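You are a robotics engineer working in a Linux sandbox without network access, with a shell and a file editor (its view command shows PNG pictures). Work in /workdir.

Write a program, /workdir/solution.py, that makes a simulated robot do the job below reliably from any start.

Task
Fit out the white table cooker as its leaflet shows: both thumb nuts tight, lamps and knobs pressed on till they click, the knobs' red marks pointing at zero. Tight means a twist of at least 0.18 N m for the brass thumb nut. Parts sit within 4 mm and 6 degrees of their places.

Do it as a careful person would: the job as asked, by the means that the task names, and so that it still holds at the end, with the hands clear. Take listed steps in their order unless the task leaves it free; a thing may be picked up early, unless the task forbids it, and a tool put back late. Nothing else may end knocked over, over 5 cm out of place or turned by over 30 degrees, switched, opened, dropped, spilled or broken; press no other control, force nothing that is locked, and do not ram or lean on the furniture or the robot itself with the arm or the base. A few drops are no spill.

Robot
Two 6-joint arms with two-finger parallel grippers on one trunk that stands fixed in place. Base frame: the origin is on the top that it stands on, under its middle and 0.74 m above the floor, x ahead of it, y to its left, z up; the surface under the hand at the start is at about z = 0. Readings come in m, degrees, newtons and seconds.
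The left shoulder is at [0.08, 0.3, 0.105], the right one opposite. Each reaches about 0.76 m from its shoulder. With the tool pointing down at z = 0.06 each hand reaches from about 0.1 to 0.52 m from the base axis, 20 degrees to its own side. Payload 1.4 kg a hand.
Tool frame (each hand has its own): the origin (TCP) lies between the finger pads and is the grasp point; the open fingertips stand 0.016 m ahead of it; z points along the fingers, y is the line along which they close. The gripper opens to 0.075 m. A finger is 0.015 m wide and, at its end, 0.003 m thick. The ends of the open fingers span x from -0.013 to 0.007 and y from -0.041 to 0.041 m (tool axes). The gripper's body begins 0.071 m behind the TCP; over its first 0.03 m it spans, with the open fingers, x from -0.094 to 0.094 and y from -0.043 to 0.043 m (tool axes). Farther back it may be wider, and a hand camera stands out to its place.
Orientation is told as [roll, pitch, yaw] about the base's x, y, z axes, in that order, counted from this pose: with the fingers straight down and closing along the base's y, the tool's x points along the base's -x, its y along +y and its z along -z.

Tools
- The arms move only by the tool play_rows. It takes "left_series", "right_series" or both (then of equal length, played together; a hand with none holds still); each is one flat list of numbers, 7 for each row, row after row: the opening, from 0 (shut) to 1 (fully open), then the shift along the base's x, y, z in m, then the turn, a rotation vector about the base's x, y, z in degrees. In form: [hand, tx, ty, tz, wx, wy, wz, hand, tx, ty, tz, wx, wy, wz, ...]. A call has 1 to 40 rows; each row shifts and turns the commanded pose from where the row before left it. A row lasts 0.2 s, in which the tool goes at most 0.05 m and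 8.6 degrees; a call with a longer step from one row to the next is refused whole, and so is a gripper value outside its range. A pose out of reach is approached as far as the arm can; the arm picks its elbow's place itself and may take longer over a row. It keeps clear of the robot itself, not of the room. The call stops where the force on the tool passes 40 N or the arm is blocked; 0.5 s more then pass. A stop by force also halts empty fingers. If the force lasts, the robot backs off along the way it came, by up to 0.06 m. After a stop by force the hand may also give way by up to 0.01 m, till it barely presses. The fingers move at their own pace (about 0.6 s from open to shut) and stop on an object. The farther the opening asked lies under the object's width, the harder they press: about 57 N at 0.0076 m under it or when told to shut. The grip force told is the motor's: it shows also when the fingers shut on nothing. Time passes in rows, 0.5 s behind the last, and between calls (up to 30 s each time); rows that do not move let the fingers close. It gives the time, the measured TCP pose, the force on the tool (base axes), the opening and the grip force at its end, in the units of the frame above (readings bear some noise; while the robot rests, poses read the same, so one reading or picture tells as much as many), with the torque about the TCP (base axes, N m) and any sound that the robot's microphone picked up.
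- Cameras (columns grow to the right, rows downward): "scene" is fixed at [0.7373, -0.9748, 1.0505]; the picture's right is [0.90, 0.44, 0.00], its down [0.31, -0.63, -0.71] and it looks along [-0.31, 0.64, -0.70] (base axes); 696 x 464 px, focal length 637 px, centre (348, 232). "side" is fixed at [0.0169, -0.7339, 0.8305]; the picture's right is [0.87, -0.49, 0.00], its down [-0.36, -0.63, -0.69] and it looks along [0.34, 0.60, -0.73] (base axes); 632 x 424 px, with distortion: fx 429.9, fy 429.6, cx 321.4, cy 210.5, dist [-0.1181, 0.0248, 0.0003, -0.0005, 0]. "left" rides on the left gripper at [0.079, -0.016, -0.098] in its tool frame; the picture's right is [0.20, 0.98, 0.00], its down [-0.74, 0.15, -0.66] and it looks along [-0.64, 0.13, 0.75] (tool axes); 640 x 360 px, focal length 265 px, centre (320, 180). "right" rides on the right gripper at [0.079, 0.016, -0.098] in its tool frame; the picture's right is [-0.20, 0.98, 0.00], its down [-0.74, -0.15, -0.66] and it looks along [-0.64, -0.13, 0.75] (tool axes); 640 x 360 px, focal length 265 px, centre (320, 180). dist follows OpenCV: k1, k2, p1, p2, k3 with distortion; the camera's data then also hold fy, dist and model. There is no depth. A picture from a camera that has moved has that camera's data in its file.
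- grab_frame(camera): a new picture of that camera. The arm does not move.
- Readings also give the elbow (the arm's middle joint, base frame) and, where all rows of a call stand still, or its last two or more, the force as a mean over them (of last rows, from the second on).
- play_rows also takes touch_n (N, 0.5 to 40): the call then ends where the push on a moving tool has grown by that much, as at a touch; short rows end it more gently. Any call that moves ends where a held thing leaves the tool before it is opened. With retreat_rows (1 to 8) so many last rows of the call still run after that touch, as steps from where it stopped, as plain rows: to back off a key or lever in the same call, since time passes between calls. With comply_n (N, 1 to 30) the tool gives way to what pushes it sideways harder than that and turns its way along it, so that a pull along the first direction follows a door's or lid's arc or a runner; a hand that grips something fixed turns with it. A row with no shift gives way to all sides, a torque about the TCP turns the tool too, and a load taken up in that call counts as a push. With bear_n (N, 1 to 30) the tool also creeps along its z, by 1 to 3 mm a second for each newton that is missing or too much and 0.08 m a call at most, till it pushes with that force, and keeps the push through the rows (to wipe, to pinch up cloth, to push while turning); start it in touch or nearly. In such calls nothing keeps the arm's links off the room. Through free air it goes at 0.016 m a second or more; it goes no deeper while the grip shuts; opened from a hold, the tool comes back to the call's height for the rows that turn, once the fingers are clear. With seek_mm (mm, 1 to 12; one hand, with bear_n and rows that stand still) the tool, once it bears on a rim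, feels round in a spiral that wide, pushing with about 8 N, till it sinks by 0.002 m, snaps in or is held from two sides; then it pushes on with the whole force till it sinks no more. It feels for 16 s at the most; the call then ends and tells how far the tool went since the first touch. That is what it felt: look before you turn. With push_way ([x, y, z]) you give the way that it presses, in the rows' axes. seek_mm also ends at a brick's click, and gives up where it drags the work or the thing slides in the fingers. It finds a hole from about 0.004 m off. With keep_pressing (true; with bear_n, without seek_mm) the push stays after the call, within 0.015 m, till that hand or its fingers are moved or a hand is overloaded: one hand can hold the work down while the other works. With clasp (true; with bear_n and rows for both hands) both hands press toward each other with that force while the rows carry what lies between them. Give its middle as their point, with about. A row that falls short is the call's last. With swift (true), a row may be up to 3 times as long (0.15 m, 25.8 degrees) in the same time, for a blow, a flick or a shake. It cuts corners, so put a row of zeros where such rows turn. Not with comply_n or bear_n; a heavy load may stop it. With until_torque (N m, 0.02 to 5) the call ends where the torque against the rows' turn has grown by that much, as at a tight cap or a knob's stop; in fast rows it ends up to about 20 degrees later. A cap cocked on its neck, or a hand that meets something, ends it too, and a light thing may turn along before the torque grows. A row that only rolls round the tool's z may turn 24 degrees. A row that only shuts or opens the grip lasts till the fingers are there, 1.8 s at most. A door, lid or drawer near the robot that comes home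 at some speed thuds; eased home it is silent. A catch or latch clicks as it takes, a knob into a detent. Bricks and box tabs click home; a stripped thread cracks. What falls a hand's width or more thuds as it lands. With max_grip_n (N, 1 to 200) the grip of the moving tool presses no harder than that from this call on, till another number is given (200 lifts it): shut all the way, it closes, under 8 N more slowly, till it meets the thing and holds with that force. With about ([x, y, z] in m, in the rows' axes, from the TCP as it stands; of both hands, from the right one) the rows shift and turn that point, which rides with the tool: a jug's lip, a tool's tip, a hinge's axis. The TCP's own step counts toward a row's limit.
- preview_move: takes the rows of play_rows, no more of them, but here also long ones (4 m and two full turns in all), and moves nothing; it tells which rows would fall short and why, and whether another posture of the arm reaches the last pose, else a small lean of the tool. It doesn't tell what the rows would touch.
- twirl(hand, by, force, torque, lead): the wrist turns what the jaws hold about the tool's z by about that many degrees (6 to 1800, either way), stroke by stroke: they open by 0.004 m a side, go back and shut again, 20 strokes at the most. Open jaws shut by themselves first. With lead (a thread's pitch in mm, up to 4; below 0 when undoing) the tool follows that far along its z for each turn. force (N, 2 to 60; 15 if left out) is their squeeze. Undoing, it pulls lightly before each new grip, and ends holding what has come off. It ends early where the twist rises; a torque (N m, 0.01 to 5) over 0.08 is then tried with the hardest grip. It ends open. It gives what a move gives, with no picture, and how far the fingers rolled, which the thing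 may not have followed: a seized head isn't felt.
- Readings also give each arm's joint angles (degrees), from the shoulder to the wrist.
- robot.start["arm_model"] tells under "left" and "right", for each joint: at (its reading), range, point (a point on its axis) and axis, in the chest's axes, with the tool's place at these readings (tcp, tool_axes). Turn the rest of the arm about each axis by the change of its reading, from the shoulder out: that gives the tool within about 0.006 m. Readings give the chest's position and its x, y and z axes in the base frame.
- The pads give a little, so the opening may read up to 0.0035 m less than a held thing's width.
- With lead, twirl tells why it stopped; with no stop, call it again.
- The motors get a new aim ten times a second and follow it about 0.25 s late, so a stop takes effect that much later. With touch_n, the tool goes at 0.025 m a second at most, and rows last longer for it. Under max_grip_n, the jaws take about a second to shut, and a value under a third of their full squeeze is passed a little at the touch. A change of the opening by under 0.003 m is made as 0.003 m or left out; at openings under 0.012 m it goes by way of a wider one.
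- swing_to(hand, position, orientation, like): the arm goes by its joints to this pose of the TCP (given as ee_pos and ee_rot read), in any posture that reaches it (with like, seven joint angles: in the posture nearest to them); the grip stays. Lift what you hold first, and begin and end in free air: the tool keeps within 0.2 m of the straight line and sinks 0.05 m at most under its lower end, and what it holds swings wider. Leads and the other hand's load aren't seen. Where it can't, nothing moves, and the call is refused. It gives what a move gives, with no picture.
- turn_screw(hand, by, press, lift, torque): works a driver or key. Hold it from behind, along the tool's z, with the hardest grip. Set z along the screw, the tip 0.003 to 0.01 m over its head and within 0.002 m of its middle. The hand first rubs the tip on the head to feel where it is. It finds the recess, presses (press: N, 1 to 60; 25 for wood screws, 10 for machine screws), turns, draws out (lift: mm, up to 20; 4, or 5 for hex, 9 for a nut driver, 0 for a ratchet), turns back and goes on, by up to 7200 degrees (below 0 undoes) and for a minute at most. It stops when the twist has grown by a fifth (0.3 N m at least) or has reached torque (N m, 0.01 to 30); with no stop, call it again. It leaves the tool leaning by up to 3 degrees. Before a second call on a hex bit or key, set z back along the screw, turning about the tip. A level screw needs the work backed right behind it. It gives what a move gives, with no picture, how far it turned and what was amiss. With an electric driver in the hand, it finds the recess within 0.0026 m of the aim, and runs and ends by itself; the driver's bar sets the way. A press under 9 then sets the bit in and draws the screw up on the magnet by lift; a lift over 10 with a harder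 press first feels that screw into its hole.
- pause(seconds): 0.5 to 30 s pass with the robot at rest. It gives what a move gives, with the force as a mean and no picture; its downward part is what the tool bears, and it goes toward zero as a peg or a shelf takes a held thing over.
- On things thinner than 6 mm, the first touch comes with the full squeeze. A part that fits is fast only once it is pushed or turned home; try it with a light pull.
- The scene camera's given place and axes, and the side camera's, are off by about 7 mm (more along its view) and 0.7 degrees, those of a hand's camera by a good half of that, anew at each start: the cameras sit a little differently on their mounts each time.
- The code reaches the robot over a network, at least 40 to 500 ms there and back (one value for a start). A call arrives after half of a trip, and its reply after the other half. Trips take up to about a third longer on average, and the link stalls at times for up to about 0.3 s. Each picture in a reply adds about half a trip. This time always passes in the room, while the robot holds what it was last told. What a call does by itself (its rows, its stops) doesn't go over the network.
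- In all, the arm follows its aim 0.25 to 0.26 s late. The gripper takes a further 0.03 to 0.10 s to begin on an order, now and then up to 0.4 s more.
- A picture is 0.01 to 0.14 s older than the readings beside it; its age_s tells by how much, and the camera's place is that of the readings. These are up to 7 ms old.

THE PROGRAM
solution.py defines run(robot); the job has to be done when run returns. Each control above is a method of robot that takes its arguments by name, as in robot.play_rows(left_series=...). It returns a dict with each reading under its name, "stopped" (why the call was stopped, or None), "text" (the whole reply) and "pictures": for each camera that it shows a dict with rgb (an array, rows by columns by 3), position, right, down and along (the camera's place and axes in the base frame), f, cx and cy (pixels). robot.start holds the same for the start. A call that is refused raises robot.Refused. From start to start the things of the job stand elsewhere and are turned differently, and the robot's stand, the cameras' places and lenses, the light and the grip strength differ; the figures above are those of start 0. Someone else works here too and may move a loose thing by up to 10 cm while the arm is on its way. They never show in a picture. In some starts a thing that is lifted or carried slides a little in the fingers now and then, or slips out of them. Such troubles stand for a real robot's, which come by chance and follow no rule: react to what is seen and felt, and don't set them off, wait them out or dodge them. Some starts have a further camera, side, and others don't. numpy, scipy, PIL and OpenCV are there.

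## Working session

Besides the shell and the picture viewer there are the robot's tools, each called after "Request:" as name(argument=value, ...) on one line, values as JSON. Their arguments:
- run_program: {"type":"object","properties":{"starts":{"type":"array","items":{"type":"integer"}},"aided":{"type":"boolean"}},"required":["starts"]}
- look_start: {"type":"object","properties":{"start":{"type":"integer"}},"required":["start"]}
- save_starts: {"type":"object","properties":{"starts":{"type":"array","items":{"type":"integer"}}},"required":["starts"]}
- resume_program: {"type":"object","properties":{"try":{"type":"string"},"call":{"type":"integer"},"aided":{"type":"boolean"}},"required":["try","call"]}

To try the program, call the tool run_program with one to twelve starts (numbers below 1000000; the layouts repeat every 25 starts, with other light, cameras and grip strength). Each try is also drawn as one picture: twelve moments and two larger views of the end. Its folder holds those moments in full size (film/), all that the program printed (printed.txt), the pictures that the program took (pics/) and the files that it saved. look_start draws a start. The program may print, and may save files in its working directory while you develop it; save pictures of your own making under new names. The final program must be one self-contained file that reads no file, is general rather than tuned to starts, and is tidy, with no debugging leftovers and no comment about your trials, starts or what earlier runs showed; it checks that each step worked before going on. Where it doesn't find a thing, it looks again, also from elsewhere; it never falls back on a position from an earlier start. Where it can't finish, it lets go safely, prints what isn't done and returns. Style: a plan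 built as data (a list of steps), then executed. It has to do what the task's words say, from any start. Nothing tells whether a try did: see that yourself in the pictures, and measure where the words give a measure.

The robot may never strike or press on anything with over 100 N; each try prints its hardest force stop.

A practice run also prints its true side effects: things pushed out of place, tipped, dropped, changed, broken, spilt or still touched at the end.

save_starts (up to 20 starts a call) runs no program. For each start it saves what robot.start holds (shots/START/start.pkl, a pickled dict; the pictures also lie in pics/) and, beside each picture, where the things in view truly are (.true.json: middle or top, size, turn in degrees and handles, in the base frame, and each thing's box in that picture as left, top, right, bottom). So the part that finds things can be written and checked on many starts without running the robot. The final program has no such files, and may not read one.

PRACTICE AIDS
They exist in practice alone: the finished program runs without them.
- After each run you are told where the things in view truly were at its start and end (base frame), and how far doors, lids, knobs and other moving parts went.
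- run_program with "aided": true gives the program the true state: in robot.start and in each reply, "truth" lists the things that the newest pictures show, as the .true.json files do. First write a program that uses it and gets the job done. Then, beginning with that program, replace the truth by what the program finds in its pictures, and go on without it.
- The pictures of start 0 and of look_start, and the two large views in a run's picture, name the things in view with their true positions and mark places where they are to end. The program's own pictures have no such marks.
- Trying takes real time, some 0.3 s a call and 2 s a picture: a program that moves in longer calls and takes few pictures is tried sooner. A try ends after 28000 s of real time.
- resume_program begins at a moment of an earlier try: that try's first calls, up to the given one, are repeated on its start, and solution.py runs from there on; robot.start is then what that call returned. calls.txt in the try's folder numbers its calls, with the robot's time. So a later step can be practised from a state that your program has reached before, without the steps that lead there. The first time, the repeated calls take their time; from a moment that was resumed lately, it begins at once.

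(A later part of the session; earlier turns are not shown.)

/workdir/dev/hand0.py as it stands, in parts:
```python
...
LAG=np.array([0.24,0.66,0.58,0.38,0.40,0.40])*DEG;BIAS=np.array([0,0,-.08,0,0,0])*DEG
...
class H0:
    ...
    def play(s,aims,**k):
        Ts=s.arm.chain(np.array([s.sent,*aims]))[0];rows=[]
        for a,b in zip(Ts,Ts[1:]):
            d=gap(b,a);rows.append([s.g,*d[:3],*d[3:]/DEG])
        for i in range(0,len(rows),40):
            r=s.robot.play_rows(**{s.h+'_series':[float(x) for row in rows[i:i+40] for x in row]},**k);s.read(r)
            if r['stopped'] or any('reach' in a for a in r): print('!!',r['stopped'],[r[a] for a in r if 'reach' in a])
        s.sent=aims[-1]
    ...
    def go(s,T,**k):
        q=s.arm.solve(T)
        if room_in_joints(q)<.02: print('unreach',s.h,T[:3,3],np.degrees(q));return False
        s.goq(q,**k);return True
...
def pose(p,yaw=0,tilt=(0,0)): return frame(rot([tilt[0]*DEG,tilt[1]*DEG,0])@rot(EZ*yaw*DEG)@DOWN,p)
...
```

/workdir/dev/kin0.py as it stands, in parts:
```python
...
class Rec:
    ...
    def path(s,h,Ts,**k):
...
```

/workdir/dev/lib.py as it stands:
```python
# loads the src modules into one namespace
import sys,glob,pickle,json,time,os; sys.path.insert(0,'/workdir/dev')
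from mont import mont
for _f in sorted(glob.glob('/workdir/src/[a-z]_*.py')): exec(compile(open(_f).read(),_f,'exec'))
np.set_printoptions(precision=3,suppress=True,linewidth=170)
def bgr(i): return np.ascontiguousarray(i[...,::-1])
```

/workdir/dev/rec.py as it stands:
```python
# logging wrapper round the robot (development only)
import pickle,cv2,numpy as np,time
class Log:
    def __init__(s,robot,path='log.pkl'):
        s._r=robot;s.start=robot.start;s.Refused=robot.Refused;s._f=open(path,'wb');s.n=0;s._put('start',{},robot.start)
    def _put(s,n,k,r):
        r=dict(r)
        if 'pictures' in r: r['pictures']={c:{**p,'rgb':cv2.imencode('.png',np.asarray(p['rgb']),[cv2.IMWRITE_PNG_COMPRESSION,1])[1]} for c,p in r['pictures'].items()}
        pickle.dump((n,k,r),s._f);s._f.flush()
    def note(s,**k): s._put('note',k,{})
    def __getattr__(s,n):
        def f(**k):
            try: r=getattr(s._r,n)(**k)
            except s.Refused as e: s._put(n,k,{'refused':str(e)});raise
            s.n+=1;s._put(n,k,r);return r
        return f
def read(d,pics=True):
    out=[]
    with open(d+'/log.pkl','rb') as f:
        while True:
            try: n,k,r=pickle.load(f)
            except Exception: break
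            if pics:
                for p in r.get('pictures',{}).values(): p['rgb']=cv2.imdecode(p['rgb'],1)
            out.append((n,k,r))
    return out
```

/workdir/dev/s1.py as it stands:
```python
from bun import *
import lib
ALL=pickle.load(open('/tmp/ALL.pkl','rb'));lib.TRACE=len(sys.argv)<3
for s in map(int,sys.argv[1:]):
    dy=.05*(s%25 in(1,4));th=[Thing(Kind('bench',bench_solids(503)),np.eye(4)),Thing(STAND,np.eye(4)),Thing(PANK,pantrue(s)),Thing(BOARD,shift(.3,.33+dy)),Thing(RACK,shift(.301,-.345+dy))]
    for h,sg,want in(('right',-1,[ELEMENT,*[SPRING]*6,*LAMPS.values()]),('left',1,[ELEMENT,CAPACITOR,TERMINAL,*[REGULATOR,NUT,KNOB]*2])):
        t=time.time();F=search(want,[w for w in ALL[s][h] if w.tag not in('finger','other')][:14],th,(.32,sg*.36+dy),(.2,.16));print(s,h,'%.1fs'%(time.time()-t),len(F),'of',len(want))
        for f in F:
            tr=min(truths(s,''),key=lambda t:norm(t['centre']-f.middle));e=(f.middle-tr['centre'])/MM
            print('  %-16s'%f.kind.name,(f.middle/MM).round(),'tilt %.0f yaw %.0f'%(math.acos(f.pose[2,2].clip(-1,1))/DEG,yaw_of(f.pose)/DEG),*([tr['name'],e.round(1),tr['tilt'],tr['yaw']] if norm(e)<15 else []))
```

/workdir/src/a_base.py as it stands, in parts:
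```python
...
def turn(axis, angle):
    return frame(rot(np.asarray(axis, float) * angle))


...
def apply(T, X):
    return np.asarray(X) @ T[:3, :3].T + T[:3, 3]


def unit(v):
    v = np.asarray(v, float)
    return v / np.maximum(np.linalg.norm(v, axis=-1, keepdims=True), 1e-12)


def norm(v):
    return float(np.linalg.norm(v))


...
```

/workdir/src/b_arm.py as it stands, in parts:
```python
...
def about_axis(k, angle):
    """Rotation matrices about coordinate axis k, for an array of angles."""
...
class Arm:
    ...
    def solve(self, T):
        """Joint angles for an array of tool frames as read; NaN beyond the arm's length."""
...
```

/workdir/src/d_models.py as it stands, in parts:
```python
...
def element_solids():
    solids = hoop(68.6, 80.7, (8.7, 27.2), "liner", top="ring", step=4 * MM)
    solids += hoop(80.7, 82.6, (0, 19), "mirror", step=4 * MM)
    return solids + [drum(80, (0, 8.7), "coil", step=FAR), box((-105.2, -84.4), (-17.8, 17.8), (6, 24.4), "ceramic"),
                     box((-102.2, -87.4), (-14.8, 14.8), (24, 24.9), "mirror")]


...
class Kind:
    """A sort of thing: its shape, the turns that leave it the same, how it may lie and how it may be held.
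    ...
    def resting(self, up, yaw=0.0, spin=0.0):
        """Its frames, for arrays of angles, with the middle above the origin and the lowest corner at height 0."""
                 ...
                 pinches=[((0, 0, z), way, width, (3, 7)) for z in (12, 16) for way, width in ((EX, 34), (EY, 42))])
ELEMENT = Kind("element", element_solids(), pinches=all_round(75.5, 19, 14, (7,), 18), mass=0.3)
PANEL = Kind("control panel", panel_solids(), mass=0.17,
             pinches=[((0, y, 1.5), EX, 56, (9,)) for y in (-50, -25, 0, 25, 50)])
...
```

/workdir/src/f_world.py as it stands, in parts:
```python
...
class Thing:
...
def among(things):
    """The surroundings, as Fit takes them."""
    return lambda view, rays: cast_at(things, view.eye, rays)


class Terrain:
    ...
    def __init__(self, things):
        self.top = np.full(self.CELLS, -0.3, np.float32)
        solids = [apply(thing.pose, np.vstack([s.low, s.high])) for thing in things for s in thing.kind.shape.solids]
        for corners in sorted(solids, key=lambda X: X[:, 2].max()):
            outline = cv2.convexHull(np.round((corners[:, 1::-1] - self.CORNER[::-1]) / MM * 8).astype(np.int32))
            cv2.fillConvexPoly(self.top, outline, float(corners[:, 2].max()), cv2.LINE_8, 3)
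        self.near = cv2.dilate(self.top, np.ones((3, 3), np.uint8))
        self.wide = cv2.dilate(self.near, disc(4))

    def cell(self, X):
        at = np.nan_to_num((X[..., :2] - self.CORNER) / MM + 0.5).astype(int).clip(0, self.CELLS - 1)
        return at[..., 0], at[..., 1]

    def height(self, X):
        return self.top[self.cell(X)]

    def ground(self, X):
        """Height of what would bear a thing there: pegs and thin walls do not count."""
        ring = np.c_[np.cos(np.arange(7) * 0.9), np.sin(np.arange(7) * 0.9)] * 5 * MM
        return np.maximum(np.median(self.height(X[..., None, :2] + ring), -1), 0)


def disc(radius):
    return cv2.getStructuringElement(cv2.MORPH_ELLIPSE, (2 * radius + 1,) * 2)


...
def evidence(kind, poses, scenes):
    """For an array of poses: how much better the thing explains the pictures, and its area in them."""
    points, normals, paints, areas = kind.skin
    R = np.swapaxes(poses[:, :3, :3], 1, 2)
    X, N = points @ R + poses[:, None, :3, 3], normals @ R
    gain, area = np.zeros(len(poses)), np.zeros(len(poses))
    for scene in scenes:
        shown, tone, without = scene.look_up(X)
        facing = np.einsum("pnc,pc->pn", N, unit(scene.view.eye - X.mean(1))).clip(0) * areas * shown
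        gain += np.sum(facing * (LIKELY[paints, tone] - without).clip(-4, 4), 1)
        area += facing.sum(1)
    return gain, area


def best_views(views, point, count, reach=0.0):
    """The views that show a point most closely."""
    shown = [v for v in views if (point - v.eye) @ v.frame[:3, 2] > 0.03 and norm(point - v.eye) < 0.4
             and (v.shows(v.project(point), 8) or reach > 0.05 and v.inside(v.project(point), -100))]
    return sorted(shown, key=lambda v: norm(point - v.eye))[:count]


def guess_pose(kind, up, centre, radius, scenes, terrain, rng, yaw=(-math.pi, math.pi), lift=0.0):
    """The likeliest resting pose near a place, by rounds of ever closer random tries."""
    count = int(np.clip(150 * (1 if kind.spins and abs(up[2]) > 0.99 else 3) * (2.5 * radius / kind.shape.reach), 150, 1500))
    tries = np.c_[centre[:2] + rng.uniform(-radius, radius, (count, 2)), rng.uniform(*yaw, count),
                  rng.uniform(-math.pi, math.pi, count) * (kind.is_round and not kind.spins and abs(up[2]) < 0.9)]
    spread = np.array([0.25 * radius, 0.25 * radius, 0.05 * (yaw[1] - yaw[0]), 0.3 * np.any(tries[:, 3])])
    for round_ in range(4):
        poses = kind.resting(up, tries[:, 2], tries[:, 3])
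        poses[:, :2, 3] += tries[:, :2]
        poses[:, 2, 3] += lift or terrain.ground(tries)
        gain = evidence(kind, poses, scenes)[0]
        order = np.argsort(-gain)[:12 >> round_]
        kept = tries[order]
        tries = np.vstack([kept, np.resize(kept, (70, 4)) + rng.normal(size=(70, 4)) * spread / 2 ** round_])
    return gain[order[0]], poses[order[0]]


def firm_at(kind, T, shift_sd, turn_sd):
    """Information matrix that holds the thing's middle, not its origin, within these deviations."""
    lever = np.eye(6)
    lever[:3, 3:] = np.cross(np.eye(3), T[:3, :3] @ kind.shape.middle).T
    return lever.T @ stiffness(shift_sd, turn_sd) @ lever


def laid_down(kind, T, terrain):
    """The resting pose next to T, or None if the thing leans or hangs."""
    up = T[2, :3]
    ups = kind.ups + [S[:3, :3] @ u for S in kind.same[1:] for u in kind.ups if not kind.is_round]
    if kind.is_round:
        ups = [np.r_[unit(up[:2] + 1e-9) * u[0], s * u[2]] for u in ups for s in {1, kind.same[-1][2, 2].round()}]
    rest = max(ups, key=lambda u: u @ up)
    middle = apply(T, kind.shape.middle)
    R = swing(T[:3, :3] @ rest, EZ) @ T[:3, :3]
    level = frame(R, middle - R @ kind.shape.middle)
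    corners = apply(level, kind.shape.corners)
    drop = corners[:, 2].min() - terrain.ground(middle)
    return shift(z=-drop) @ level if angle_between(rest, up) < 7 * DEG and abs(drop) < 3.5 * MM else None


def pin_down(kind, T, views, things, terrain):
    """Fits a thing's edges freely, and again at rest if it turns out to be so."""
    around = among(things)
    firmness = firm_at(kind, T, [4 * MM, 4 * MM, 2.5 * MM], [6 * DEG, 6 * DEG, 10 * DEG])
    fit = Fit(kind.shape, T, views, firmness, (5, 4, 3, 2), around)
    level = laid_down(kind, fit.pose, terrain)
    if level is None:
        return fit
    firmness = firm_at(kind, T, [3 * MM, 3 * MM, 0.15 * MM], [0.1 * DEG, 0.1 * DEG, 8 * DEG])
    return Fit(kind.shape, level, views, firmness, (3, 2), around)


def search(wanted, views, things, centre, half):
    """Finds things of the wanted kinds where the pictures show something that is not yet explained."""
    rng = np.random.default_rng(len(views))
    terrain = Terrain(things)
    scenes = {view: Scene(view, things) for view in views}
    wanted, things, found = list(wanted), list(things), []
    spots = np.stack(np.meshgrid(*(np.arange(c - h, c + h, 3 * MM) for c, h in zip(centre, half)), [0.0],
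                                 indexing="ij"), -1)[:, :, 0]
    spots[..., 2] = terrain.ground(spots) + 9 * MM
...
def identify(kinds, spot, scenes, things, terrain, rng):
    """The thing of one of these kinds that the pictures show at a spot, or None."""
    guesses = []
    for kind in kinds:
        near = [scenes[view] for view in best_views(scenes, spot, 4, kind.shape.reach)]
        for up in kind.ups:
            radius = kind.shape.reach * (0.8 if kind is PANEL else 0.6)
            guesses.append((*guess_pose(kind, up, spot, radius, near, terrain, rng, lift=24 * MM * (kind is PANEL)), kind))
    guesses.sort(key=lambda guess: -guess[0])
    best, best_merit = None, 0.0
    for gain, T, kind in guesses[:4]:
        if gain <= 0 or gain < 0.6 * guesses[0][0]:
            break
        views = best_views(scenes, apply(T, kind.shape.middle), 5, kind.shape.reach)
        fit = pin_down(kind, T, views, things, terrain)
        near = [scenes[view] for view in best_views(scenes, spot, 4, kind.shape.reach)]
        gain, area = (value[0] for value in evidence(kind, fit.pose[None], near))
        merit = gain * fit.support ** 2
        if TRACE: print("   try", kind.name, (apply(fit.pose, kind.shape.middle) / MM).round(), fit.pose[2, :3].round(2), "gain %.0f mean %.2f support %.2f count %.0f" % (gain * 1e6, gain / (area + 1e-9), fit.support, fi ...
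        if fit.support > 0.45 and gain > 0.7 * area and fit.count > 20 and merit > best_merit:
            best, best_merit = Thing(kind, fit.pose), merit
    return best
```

```bash
cd /workdir; export OMP_NUM_THREADS=1; python3 - <<'E'
s=open('src/f_world.py').read()
a=s.index('def guess_pose');b=s.index('def firm_at')
s=s[:a]+'''def guess_pose(kind, up, centre, radius, scenes, terrain, rng, yaw=math.pi, lift=0.0):
    """The likeliest resting pose near a place, by rounds of ever closer random tries."""
    count = int(np.clip((1 if kind.spins and abs(up[2]) > 0.99 else 3) * 250 * radius / kind.shape.reach, 150, 1500))
    rolls = kind.is_round and not kind.spins and abs(up[2]) < 0.9
    limits = np.array([radius, radius, yaw, math.pi * rolls, 0, 0, 0])
    tries = np.r_[centre[:2], np.zeros(5)] + rng.uniform(-1, 1, (count, 7)) * limits
    spread = limits * [0.25, 0.25, 0.1, 0.1, 0, 0, 0]
    below = terrain.height(centre + rng.uniform(-1, 1, (60, 3)) * kind.shape.reach)
    uneven = kind.shape.reach < 0.05 and np.ptp(np.percentile(below.clip(0), [10, 90])) > 3 * MM
    if uneven:
        spread[4:] = 8 * DEG, 8 * DEG, 2 * MM
    for round_ in range(6 if uneven else 4):
        poses = kind.resting(up, tries[:, 2], tries[:, 3])
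        middle = poses[:, :3, :3] @ kind.shape.middle + poses[:, :3, 3]
        poses[:, :3, :3] = about_axis(0, tries[:, 4]) @ about_axis(1, tries[:, 5]) @ poses[:, :3, :3]
        middle += np.c_[tries[:, :2], tries[:, 6] + (lift or terrain.ground(tries))]
        poses[:, :3, 3] = middle - poses[:, :3, :3] @ kind.shape.middle
        gain = evidence(kind, poses, scenes)[0]
        order = np.argsort(-gain)[:max(12 >> round_, 3)]
        kept = tries[order]
        noise = rng.normal(size=(70, 7)) * spread * (0.75 if uneven else 0.5) ** round_
        tries = np.vstack([kept, np.resize(kept, (70, 7)) + noise])
    return gain[order[0]], poses[order[0]]


def best_spin(kind, T, scenes):
    """The turn about its own axis at which a round thing's markings agree with the pictures."""
    poses = np.array([T @ turn(EZ, a * DEG) for a in range(0, 360, 4)])
    return poses[evidence(kind, poses, scenes)[0].argmax()]


'''+s[b:]
a=s.index('def pin_down');b=s.index('def search')
s=s[:a]+'''def pin_down(kind, T, scenes, things, terrain):
    """Fits a thing's edges freely, and again at rest if it turns out to be so. Also tells how plausible that is."""
    around, views = among(things), [scene.view for scene in scenes]
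    firmness = firm_at(kind, T, [4 * MM, 4 * MM, 2.5 * MM], [6 * DEG, 6 * DEG, 10 * DEG])
    fit = Fit(kind.shape, T, views, firmness, (8, 5, 3, 2) if kind.shape.reach > 0.05 else (4, 3, 2, 2), around)
    if kind.is_round and not kind.spins:
        fit = Fit(kind.shape, best_spin(kind, fit.pose, scenes), views, firmness, (4, 3, 2), around)
    level = laid_down(kind, fit.pose, terrain)
    if level is not None:
        firmness = firm_at(kind, T, [3 * MM, 3 * MM, 0.15 * MM], [0.1 * DEG, 0.1 * DEG, 8 * DEG])
        return Fit(kind.shape, level, views, firmness, (3, 2), around), 1.0
    corners = apply(fit.pose, kind.shape.corners)
    sunk = (terrain.under[terrain.cell(corners)] - corners[:, 2]).max()
    afloat = (corners[:, 2] - terrain.wide[terrain.cell(corners)]).min() * (kind is not PANEL)
    return fit, 0.93 / (1 + (max(sunk - MM, afloat - MM, 0) / (4 * MM)) ** 2)


'''+s[b:]
a=s.index('        views = best_views(scenes, apply(T, kind.shape.middle), 5')
s=s[:a]+'''        close = [scenes[view] for view in best_views(scenes, apply(T, kind.shape.middle), 5, kind.shape.reach)]
        fit, plausible = pin_down(kind, T, close, things, terrain)
        near = [scenes[view] for view in best_views(scenes, spot, 4, kind.shape.reach)]
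        gain, area = (value[0] for value in evidence(kind, fit.pose[None], near))
        merit = gain * (0.6 + fit.support) * plausible
        if TRACE: print("   try", kind.name, (apply(fit.pose, kind.shape.middle) / MM).round(), fit.pose[2, :3].round(2), "gain %.0f mean %.2f support %.2f count %.0f pl %.2f merit %.0f" % (gain * 1e6, gain / (area + 1e-9), fit.support, fit.count, plausible, merit * 1e6))
        if fit.support > 0.35 and gain > 1.2 * area and fit.count > 20 and merit > best_merit:
            best, best_merit = Thing(kind, fit.pose), merit
    return best
'''
s=s.replace("gain += np.sum(facing * (LIKELY[paints, tone] - without).clip(-4, 4), 1)","gain += np.sum(facing * (LIKELY[paints, tone] - without).clip(-6, 6), 1)")
s=s.replace("        self.wide = cv2.dilate(self.near, disc(4))\n","        self.wide = cv2.dilate(self.near, disc(4))\n        self.under = cv2.erode(self.top, disc(4))\n")
s=s.replace('''    ups = kind.ups + [S[:3, :3] @ u for S in kind.same[1:] for u in kind.ups if not kind.is_round]
    if kind.is_round:
        ups = [np.r_[unit(up[:2] + 1e-9) * u[0], s * u[2]] for u in ups for s in {1, kind.same[-1][2, 2].round()}]
''','''    ups = [S[:3, :3] @ u for S in kind.same for u in kind.ups]
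    if kind.is_round:
        ups = [np.r_[unit(up[:2] + 1e-9) * norm(u[:2]), u[2]] for u in ups]
''')
open('src/f_world.py','w').write(s)
s=open('src/d_models.py').read()
s=s.replace('Kind("element", element_solids(), pinches','Kind("element", element_solids(), is_round=True, pinches')
open('src/d_models.py','w').write(s)
E
python3 dev/s1.py 3 0 1 5 8 11 | cut -c1-130
```

```text
3 right 3.9s 8 of 9
  element          [ 227. -344.   21.] tilt 0 yaw 2 cooker element [-1.7  0.6 -1.7] 0 180.0
  support spring   [ 423. -331.   18.] tilt 0 yaw -19 support spring [-2.2 -0.6 -0.4] 0 -44.0
  support spring   [ 350. -462.    7.] tilt 90 yaw 97 support spring [-3.3  0.6  0.3] 90 2.0
  support spring   [ 405. -443.   19.] tilt 9 yaw 113 support spring [-3.2 -0.6  0.6] 0 -12.0
  support spring   [ 359. -306.   18.] tilt 0 yaw 10 support spring [-2.1 -0.4 -0.5] 0 96.0
  support spring   [ 308. -454.   10.] tilt 0 yaw -35 support spring [-3.1  0.8 -0.1] 0 -78.0
  support spring   [ 209. -454.    7.] tilt 12 yaw -69 support spring [-2.8  1.2 -2.7] 0 -12.0
  orange lamp      [ 481. -297.   14.] tilt 0 yaw -54
3 left 4.8s 9 of 9
  element          [254. 331.  21.] tilt 0 yaw -175
  knob             [382. 353.  16.] tilt 0 yaw 1 control knob [ 1.4 -0.5 -0.6] 0 90.0
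  capacitor        [409. 248.  18.] tilt 0 yaw -180 suppressor capacitor [ 1.7 -0.2 -0.6] 0 90.0
  terminal block   [458. 253.  17.] tilt 0 yaw -0 porcelain terminal block [ 1.7 -0.5 -0.9] 0 90.0
  thumb nut        [396. 298.  15.] tilt 0 yaw 91
  knob             [359. 437.  15.] tilt 158 yaw 105
  thumb nut        [360. 243.  15.] tilt 0 yaw -116 brass thumb nut [ 0.9 -0.6 -0.3] 0 -90.0
  energy regulator [451. 328.  31.] tilt 0 yaw 0 energy regulator [ 1.8 -0.4 -0.9] 0 90.0
  energy regulator [451. 401.  31.] tilt 0 yaw 0 energy regulator [ 2.2 -0.5 -0.9] 0 90.0
0 right 3.3s 7 of 9
  element          [ 229. -343.   22.] tilt 0 yaw -5 cooker element [ 0.5  1.8 -1.5] 0 180.0
  support spring   [ 448. -426.   19.] tilt 8 yaw -62 support spring [-1.  -0.2  1.1] 0 131.0
  support spring   [ 409. -377.   18.] tilt 0 yaw -21 support spring [-0.9  0.  -0.4] 0 119.0
  support spring   [ 349. -421.   18.] tilt 0 yaw -52 support spring [-0.5  0.  -0.4] 0 59.0
  support spring   [ 466. -372.   17.] tilt 10 yaw -27 support spring [ 1.5 -1.8 -1.2] 0 -118.0
  support spring   [ 367. -355.   18.] tilt 0 yaw -30 support spring [-0.6 -0.3 -0.4] 0 -138.0
  support spring   [ 277. -454.   10.] tilt 0 yaw 97 support spring [-0.4  0.7 -0.1] 0 159.0
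0 left 4.4s 9 of 9
  element          [237. 412.  22.] tilt 0 yaw -67
  knob             [382. 354.  17.] tilt 0 yaw -0 control knob [ 0.8 -0.1 -0.4] 0 90.0
  thumb nut        [360. 298.  15.] tilt 0 yaw 6
  knob             [382. 414.  16.] tilt 0 yaw 1
  terminal block   [437. 266.  17.] tilt 0 yaw 48 porcelain terminal block [ 1.5 -0.3 -0.6] 0 138.0
  thumb nut        [360. 244.  14.] tilt 0 yaw 83 brass thumb nut [ 0.9  0.1 -0.5] 0 -90.0
  energy regulator [451. 328.  31.] tilt 0 yaw 0 energy regulator [ 1.6  0.2 -0.8] 0 90.0
  energy regulator [465. 388.  31.] tilt 0 yaw 21 energy regulator [ 1.8  0.5 -0.8] 0 111.0
  capacitor        [304. 255.  19.] tilt 0 yaw 140 suppressor capacitor [ 1.2 -0.3 -0.4] 0 -132.0
1 right 3.4s 7 of 9
  element          [ 252. -295.   21.] tilt 0 yaw 175
  support spring   [ 397. -417.    7.] tilt 98 yaw 94 support spring [-1.2  0.5  0.1] 90 174.0
  support spring   [ 430. -298.   18.] tilt 0 yaw 8 support spring [-0.5  0.2 -0.4] 0 26.0
  support spring   [ 357. -201.   17.] tilt 0 yaw 146 support spring [-0.4  0.5 -0.6] 0 -101.0
  support spring   [ 491. -343.    7.] tilt 90 yaw 180 support spring [-2.1 -0.2  0.3] 90 88.0
  support spring   [ 355. -347.   17.] tilt 8 yaw 5 support spring [ 0.3  0.4 -0.6] 0 -158.0
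  support spring   [ 357. -289.   18.] tilt 0 yaw 109 support spring [-0.9  0.8 -0.4] 0 177.0
1 left 4.2s 9 of 9
  element          [232. 387.  21.] tilt 0 yaw -39 cooker element [ 3.2  6.7 -1.5] 0 180.0
  knob             [381. 404.  16.] tilt 0 yaw -1 control knob [-0.1 -0.3 -1. ] 0 90.0
  terminal block   [457. 304.  17.] tilt 0 yaw 0 porcelain terminal block [ 0.5  0.3 -0.6] 0 90.0
  thumb nut        [359. 348.  15.] tilt 0 yaw -23
  thumb nut        [406. 304.  15.] tilt 0 yaw -118 brass thumb nut [ 0.2  0.4 -0.4] 0 150.0
  knob             [366. 480.  16.] tilt 0 yaw -5
  energy regulator [454. 401.  31.] tilt 0 yaw 99 energy regulator [ 0.1 -0.1 -0.7] 0 -170.0
  energy regulator [469. 469.  17.] tilt 75 yaw -148
  capacitor        [275. 513.   7.] tilt 90 yaw 90 suppressor capacitor [-0.   0.1 -0.6] 90 -2.0
5 right 3.2s 9 of 9
  element          [ 230. -345.   21.] tilt 0 yaw -0 cooker element [ 0.7  0.4 -1.5] 0 180.0
  support spring   [ 448. -323.   19.] tilt 11 yaw 130 support spring [ 0.5 -0.3  1. ] 0 -90.0
  support spring   [ 378. -338.   18.] tilt 0 yaw -9 support spring [-0.1  0.2 -0.4] 0 31.0
  support spring   [ 369. -454.   10.] tilt 0 yaw -70 support spring [ 0.2  0.4 -0. ] 0 -36.0
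  support spring   [ 371. -394.   18.] tilt 0 yaw -24 support spring [-0.1  0.1 -0.4] 0 140.0
  support spring   [ 454. -455.   10.] tilt 0 yaw 16 support spring [ 0.3  0.1 -0. ] 0 -154.0
  support spring   [ 467. -382.   19.] tilt 10 yaw 146 support spring [-0.5  0.1  1.4] 0 40.0
  orange lamp      [ 490. -312.    7.] tilt 81 yaw -158
  red lamp         [ 358. -269.   22.] tilt 0 yaw -118
5 left 5.2s 9 of 9
  element          [252. 333.  21.] tilt 0 yaw -164
  capacitor        [407. 248.  19.] tilt 0 yaw -178 suppressor capacitor [-0.   0.1 -0.4] 0 90.0
  thumb nut        [359. 298.  15.] tilt 0 yaw -173
  knob             [370. 348.  17.] tilt 0 yaw 112 control knob [ 0.2 -0.3 -0.5] 0 -159.0
  terminal block   [457. 254.  17.] tilt 0 yaw 180 porcelain terminal block [ 0.7 -0.3 -0.6] 0 90.0
  thumb nut        [359. 244.  15.] tilt 0 yaw 106 brass thumb nut [-0.  -0.1 -0.3] 0 -90.0
  knob             [375. 434.  17.] tilt 0 yaw 24
  energy regulator [473. 316.  31.] tilt 0 yaw 98 energy regulator [ 0.6 -0.3 -0.5] 0 -171.0
  energy regulator [484. 375.  33.] tilt 21 yaw 57 energy regulator [0.8 1.9 2.8] 17 150.0
8 right 3.3s 6 of 9
  element          [ 231. -341.   22.] tilt 0 yaw -18 cooker element [ 2.3  3.8 -1.4] 0 180.0
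  support spring   [ 414. -419.   19.] tilt 9 yaw 136 support spring [ 0.7 -0.4  0.9] 0 -40.0
  support spring   [ 449. -464.    7.] tilt 90 yaw 91 support spring [-0.4 -0.1  0.3] 90 -8.0
  support spring   [ 337. -455.   11.] tilt 8 yaw -83 support spring [0.8 0.3 1. ] 0 -47.0
  support spring   [ 479. -373.   14.] tilt 97 yaw 158 support spring [ 4.4 -2.2 -3.6] 0 129.0
  support spring   [ 349. -247.   18.] tilt 0 yaw -173 support spring [-0.  -0.1 -0.4] 0 43.0
8 left 5.3s 9 of 9
  element          [230. 327.  21.] tilt 0 yaw 9 cooker element [ 1.3 -2.6 -1.6] 0 -180.0
  knob             [388. 364.  16.] tilt 0 yaw 35 control knob [-0.3 -1.  -0.6] 0 125.0
  thumb nut        [359. 244.  15.] tilt 0 yaw -46 brass thumb nut [ 0.  -0.2 -0.3] 0 -90.0
  thumb nut        [359. 297.  15.] tilt 0 yaw 166
  knob             [365. 431.  16.] tilt 0 yaw -148
  energy regulator [419. 278.  32.] tilt 0 yaw -47 energy regulator [ 0.1 -0.4 -0.4] 0 43.0
  capacitor        [463. 380.  19.] tilt 0 yaw -106 suppressor capacitor [ 0.5 -0.7 -0.3] 0 -17.0
  energy regulator [490. 430.  30.] tilt 18 yaw 116 energy regulator [-0.8 -1.9  0.8] 18 -153.0
  terminal block   [500. 236.  11.] tilt 90 yaw 172 porcelain terminal block [ 0.  -0.8 -0. ] 90 82.0
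11 right 3.6s 6 of 9
  element          [ 232. -345.   21.] tilt 0 yaw -1 cooker element [ 2.6 -0.4 -2.1] 0 180.0
  support spring   [ 448. -228.    7.] tilt 90 yaw 87 support spring [ 4.  -0.1  0.3] 90 -1.0
  support spring   [ 395. -334.   18.] tilt 0 yaw 163 support spring [ 1.9  0.2 -0.5] 0 59.0
  support spring   [ 378. -444.   18.] tilt 0 yaw 36 support spring [ 2.3 -0.2 -0.4] 0 90.0
  support spring   [ 357. -391.   18.] tilt 8 yaw 63 support spring [ 2.4 -0.9  0.2] 0 165.0
  support spring   [ 392. -251.   20.] tilt 16 yaw 146 support spring [ 0.1 -2.7  2.2] 0 -13.0
11 left 5.0s 9 of 9
  element          [229. 327.  21.] tilt 0 yaw 11 cooker element [-0.3 -3.3 -1.7] 0 180.0
  knob             [379. 354.  16.] tilt 0 yaw -1 control knob [-1.8 -0.4 -0.7] 0 90.0
  capacitor        [406. 248.  19.] tilt 0 yaw -179 suppressor capacitor [-0.7  0.1 -0.4] 0 90.0
  knob             [397. 430.  16.] tilt 0 yaw -16
  energy regulator [448. 328.  31.] tilt 0 yaw 0 energy regulator [-1.1  0.4 -0.8] 0 90.0
  energy regulator [448. 403.  31.] tilt 0 yaw 0 energy regulator [-1.4  0.5 -0.7] 0 90.0
  thumb nut        [358. 298.  15.] tilt 0 yaw -179
  thumb nut        [351. 211.  13.] tilt 90 yaw 85 brass thumb nut [-1.  -0.7  1.1] 90 -7.0
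  terminal block   [486. 233.  13.] tilt 94 yaw 114 porcelain terminal block [ 2.2 -2.4 -2.9] 17 -136.0
```

```bash
cd /workdir
cat > solution.py <<'E'
import sys; sys.path.insert(0,'/workdir/dev')
from hand0 import *
def run(robot):
    robot=Log(robot);rng=np.random.default_rng(3);H=H0(robot,'right')
    PROF={'fast':[-1.5,-1.5,0],'mid':[-1.5,-1.5,-.75,0],'slow':[-1.5,-1.5,-1,-.5,0],'big':[-3,-3,-2,-1,0],'ring':[-1.6,1.3,-1,.8,-.6,.45,-.3,.15,0]}
    for T in(pose([.38,-.1,.07],40),pose([.25,-.05,.07],-30)):
        H.go(T);c=H.arm.solve(T)
        r=robot.swing_to(hand='right',position=[float(x) for x in T[:3,3]],orientation=[float(x) for x in Rotation.from_matrix(T[:3,:3]@DOWN).as_euler('xyz',degrees=True)],like=H.r['right_joint angles']);H.read(r);H.sent=c.copy();print('after swing',(H.q-c)/DEG)
        for js in([3,4,5],[0,2]):
          for n,P in PROF.items():
            E=[];O=[]
            for k in range(6):
                w=1 if k<3 else -1;m=np.isin(range(6),js);t=c+rng.normal(0,.2*DEG,6);b=H.q.copy()
                H.play([np.where(m,t+w*(p*DEG+LAG*(n!='ring')*(1 if i>1 else 0)),c) for i,p in enumerate(P)]);E.append((H.q-t)[js]/DEG);O.append(np.abs(H.q-b)[~m]/DEG)
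            E=np.array(E);print(js,n,'up',E[:3].mean(0).round(2),'dn',E[3:].mean(0).round(2),'sd',np.sqrt((E[:3].var(0)+E[3:].var(0))*.75).round(3),'others',np.max(O[1:],0).round(2))
          H.play([c,c])
        for rows in(1,2,4,8):
            for k in range(2):
                H.play([c-np.eye(6)[1]*3*DEG]*2);b=H.q.copy()
                H.play([c+np.eye(6)[1]*(-3+(i+1)/rows*3.6)*DEG for i in range(rows)]);print('stab',rows,((H.q-b)/DEG).round(2),((H.q-c)[1]/DEG).round(2))
E
```

```text
(no output)
```

Request:
run_program(starts=[52])

```text
start 52: the program ran to its end; ended at 255 s after 160 calls; force stops 0; side effects: none; picture: runs/009_start52/film.png
truly, at the start (base frame, m): table cooker pan middle [0.326, -0.01, 0.027], turned 90.0 degrees; support spring middle [0.46, -0.434, 0.018], turned 17.0 degrees; support spring middle [0.486, -0.239, 0.01], turned 45.0 degrees; support spring middle [0.404, -0.236, 0.01], turned 44.0 degrees; cooker element middle [0.229, -0.345, 0.023], turned 180.0 degrees; energy regulator middle [0.469, 0.433, 0.032], turned -150.0 degrees; support spring middle [0.467, -0.336, 0.018], turned -89.0 degrees; support spring middle [0.348, -0.377, 0.018], turned 158.0 degrees; support spring middle [0.485, -0.392, 0.01], turned -46.0 degrees; cooker element middle [0.229, 0.33, 0.023], turned 180.0 degrees; energy regulator middle [0.449, 0.328, 0.032], turned 90.0 degrees; porcelain terminal block middle [0.486, 0.24, 0.016], turned 166.0 degrees; suppressor capacitor middle [0.407, 0.248, 0.019], turned 90.0 degrees; control panel middle [0.131, -0.01, 0.026], turned 90.0 degrees; brass thumb nut middle [0.359, 0.244, 0.015], turned -90.0 degrees; control knob middle [0.392, 0.348, 0.017],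 turned 130.0 degrees
truly, at the end (base frame, m): table cooker pan middle [0.326, -0.01, 0.027], turned 90.0 degrees; support spring middle [0.46, -0.434, 0.018], turned 17.0 degrees; support spring middle [0.486, -0.239, 0.01], turned 45.0 degrees; support spring middle [0.404, -0.236, 0.01], turned 44.0 degrees; cooker element middle [0.229, -0.345, 0.023], turned 180.0 degrees; energy regulator middle [0.469, 0.433, 0.032], turned -150.0 degrees; support spring middle [0.467, -0.336, 0.018], turned -89.0 degrees; support spring middle [0.348, -0.377, 0.018], turned 158.0 degrees; support spring middle [0.485, -0.392, 0.01], turned -46.0 degrees; cooker element middle [0.229, 0.33, 0.023], turned 180.0 degrees; energy regulator middle [0.449, 0.328, 0.032], turned 90.0 degrees; porcelain terminal block middle [0.486, 0.24, 0.016], turned 166.0 degrees; suppressor capacitor middle [0.407, 0.248, 0.019], turned 90.0 degrees; control panel middle [0.131, -0.01, 0.026], turned 90.0 degrees; brass thumb nut middle [0.359, 0.244, 0.015], turned -90.0 degrees; control knob middle [0.392, 0.348, 0.017], turned 130.0 degrees
] big up [-0.    0.07  0.04] dn [-0.13  0.04  0.16] sd [0.122 0.123 0.199] others [0.11 0.08 0.14]
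[3, 4, 5] ring up [0.05 0.03 0.02] dn [0.04 0.09 0.11] sd [0.117 0.06  0.094] others [0.14 0.13 0.2 ]
[0, 2] fast up [-0.32 -0.26] dn [ 0.08 -0.21] sd [0.059 0.243] others [0.05 0.32 0.15 0.08]
[0, 2] mid up [-0.22 -0.13] dn [-0.06 -0.17] sd [0.101 0.234] others [0.07 0.28 0.06 0.07]
[0, 2] slow up [-0.13 -0.26] dn [-0.12 -0.06] sd [0.062 0.188] others [0.08 0.2  0.03 0.11]
[0, 2] big up [-0.2   0.17] dn [-0.09 -0.29] sd [0.057 0.165] others [0.06 0.21 0.12 0.04]
[0, 2] ring up [-0.25 -0.38] dn [-0.24 -0.14] sd [0.029 0.244] others [0.11 0.23 0.1  0.04]
stab 1 [-0.06  1.57  0.09 -0.03  0.09 -0.13] -0.34
stab 1 [ 0.02  1.11  0.08 -0.18  0.07 -0.02] -0.5
stab 2 [-0.07  2.13  0.26 -0.17  0.01 -0.03] -0.08
stab 2 [ 0.2   1.59  0.07 -0.16 -0.1  -0.  ] -0.35
stab 4 [0.01 2.29 0.21 0.02 0.07 0.1 ] 0.18
stab 4 [0.   1.68 0.17 0.07 0.05 0.1 ] -0.32
stab 8 [ 0.07  1.72  0.15 -0.26 -0.01 -0.07] -0.07
stab 8 [-0.01  2.25  0.1   0.18  0.07  0.01] 0.12
after swing [-0.173  0.072  0.01  -0.108 -0.096  0.273]
[3, 4, 5] fast up [0.24 0.1  0.1 ] dn [-0.11  0.   -0.02] sd [0.118 0.115 0.164] others [0.12 0.08 0.06]
[3, 4, 5] mid up [-0.04 -0.05 -0.01] dn [-0.08  0.02  0.01] sd [0.065 0.114 0.136] others [0.17 0.05 0.09]
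[3, 4, 5] slow up [-0.07  0.02  0.12] dn [-0.05  0.08  0.08] sd [0.108 0.124 0.208] others [0.22 0.02 0.05]
[3, 4, 5] big up [ 0.04 -0.02  0.11] dn [-0.05 -0.01  0.08] sd [0.213 0.095 0.155] others [0.13 0.06 0.1 ]
[3, 4, 5] ring up [0.08 0.04 0.07] dn [ 0.09 -0.04 -0.01] sd [0.099 0.105 0.088] others [0.14 0.08 0.12]
[0, 2] fast up [-0.21  0.1 ] dn [ 0.13 -0.  ] sd [0.113 0.287] others [0.04 0.16 0.09 0.09]
[0, 2] mid up [-0.11  0.19] dn [-0.05 -0.07] sd [0.128 0.21 ] others [0.09 0.21 0.07 0.11]
[0, 2] slow up [-0.15  0.27] dn [-0.02 -0.31] sd [0.084 0.228] others [0.05 0.16 0.08 0.1 ]
[0, 2] big up [-0.06  0.08] dn [-0.1  -0.13] sd [0.017 0.15 ] others [0.09 0.26 0.14 0.12]
[0, 2] ring up [-0.01 -0.12] dn [ 0.08 -0.08] sd [0.103 0.078] others [0.06 0.24 0.1  0.14]
stab 1 [ 0.01  2.1   0.27 -0.06  0.1  -0.03] -0.15
stab 1 [-0.05  1.73  0.11  0.03  0.01  0.03] -0.31
stab 2 [ 0.14  2.29  0.16 -0.07 -0.02 -0.05] 0.08
stab 2 [ 0.08  2.35  0.19 -0.04  0.05 -0.1 ] -0.02
stab 4 [-0.05  2.6   0.19 -0.1   0.    0.04] 0.26
stab 4 [ 0.08  2.36  0.14 -0.    0.05 -0.1 ] 0.3
stab 8 [ 0.09  1.71  0.17 -0.2   0.07  0.  ] 0.23
stab 8 [ 0.07  1.98  0.2  -0.19  0.09  0.02] 0.31
```

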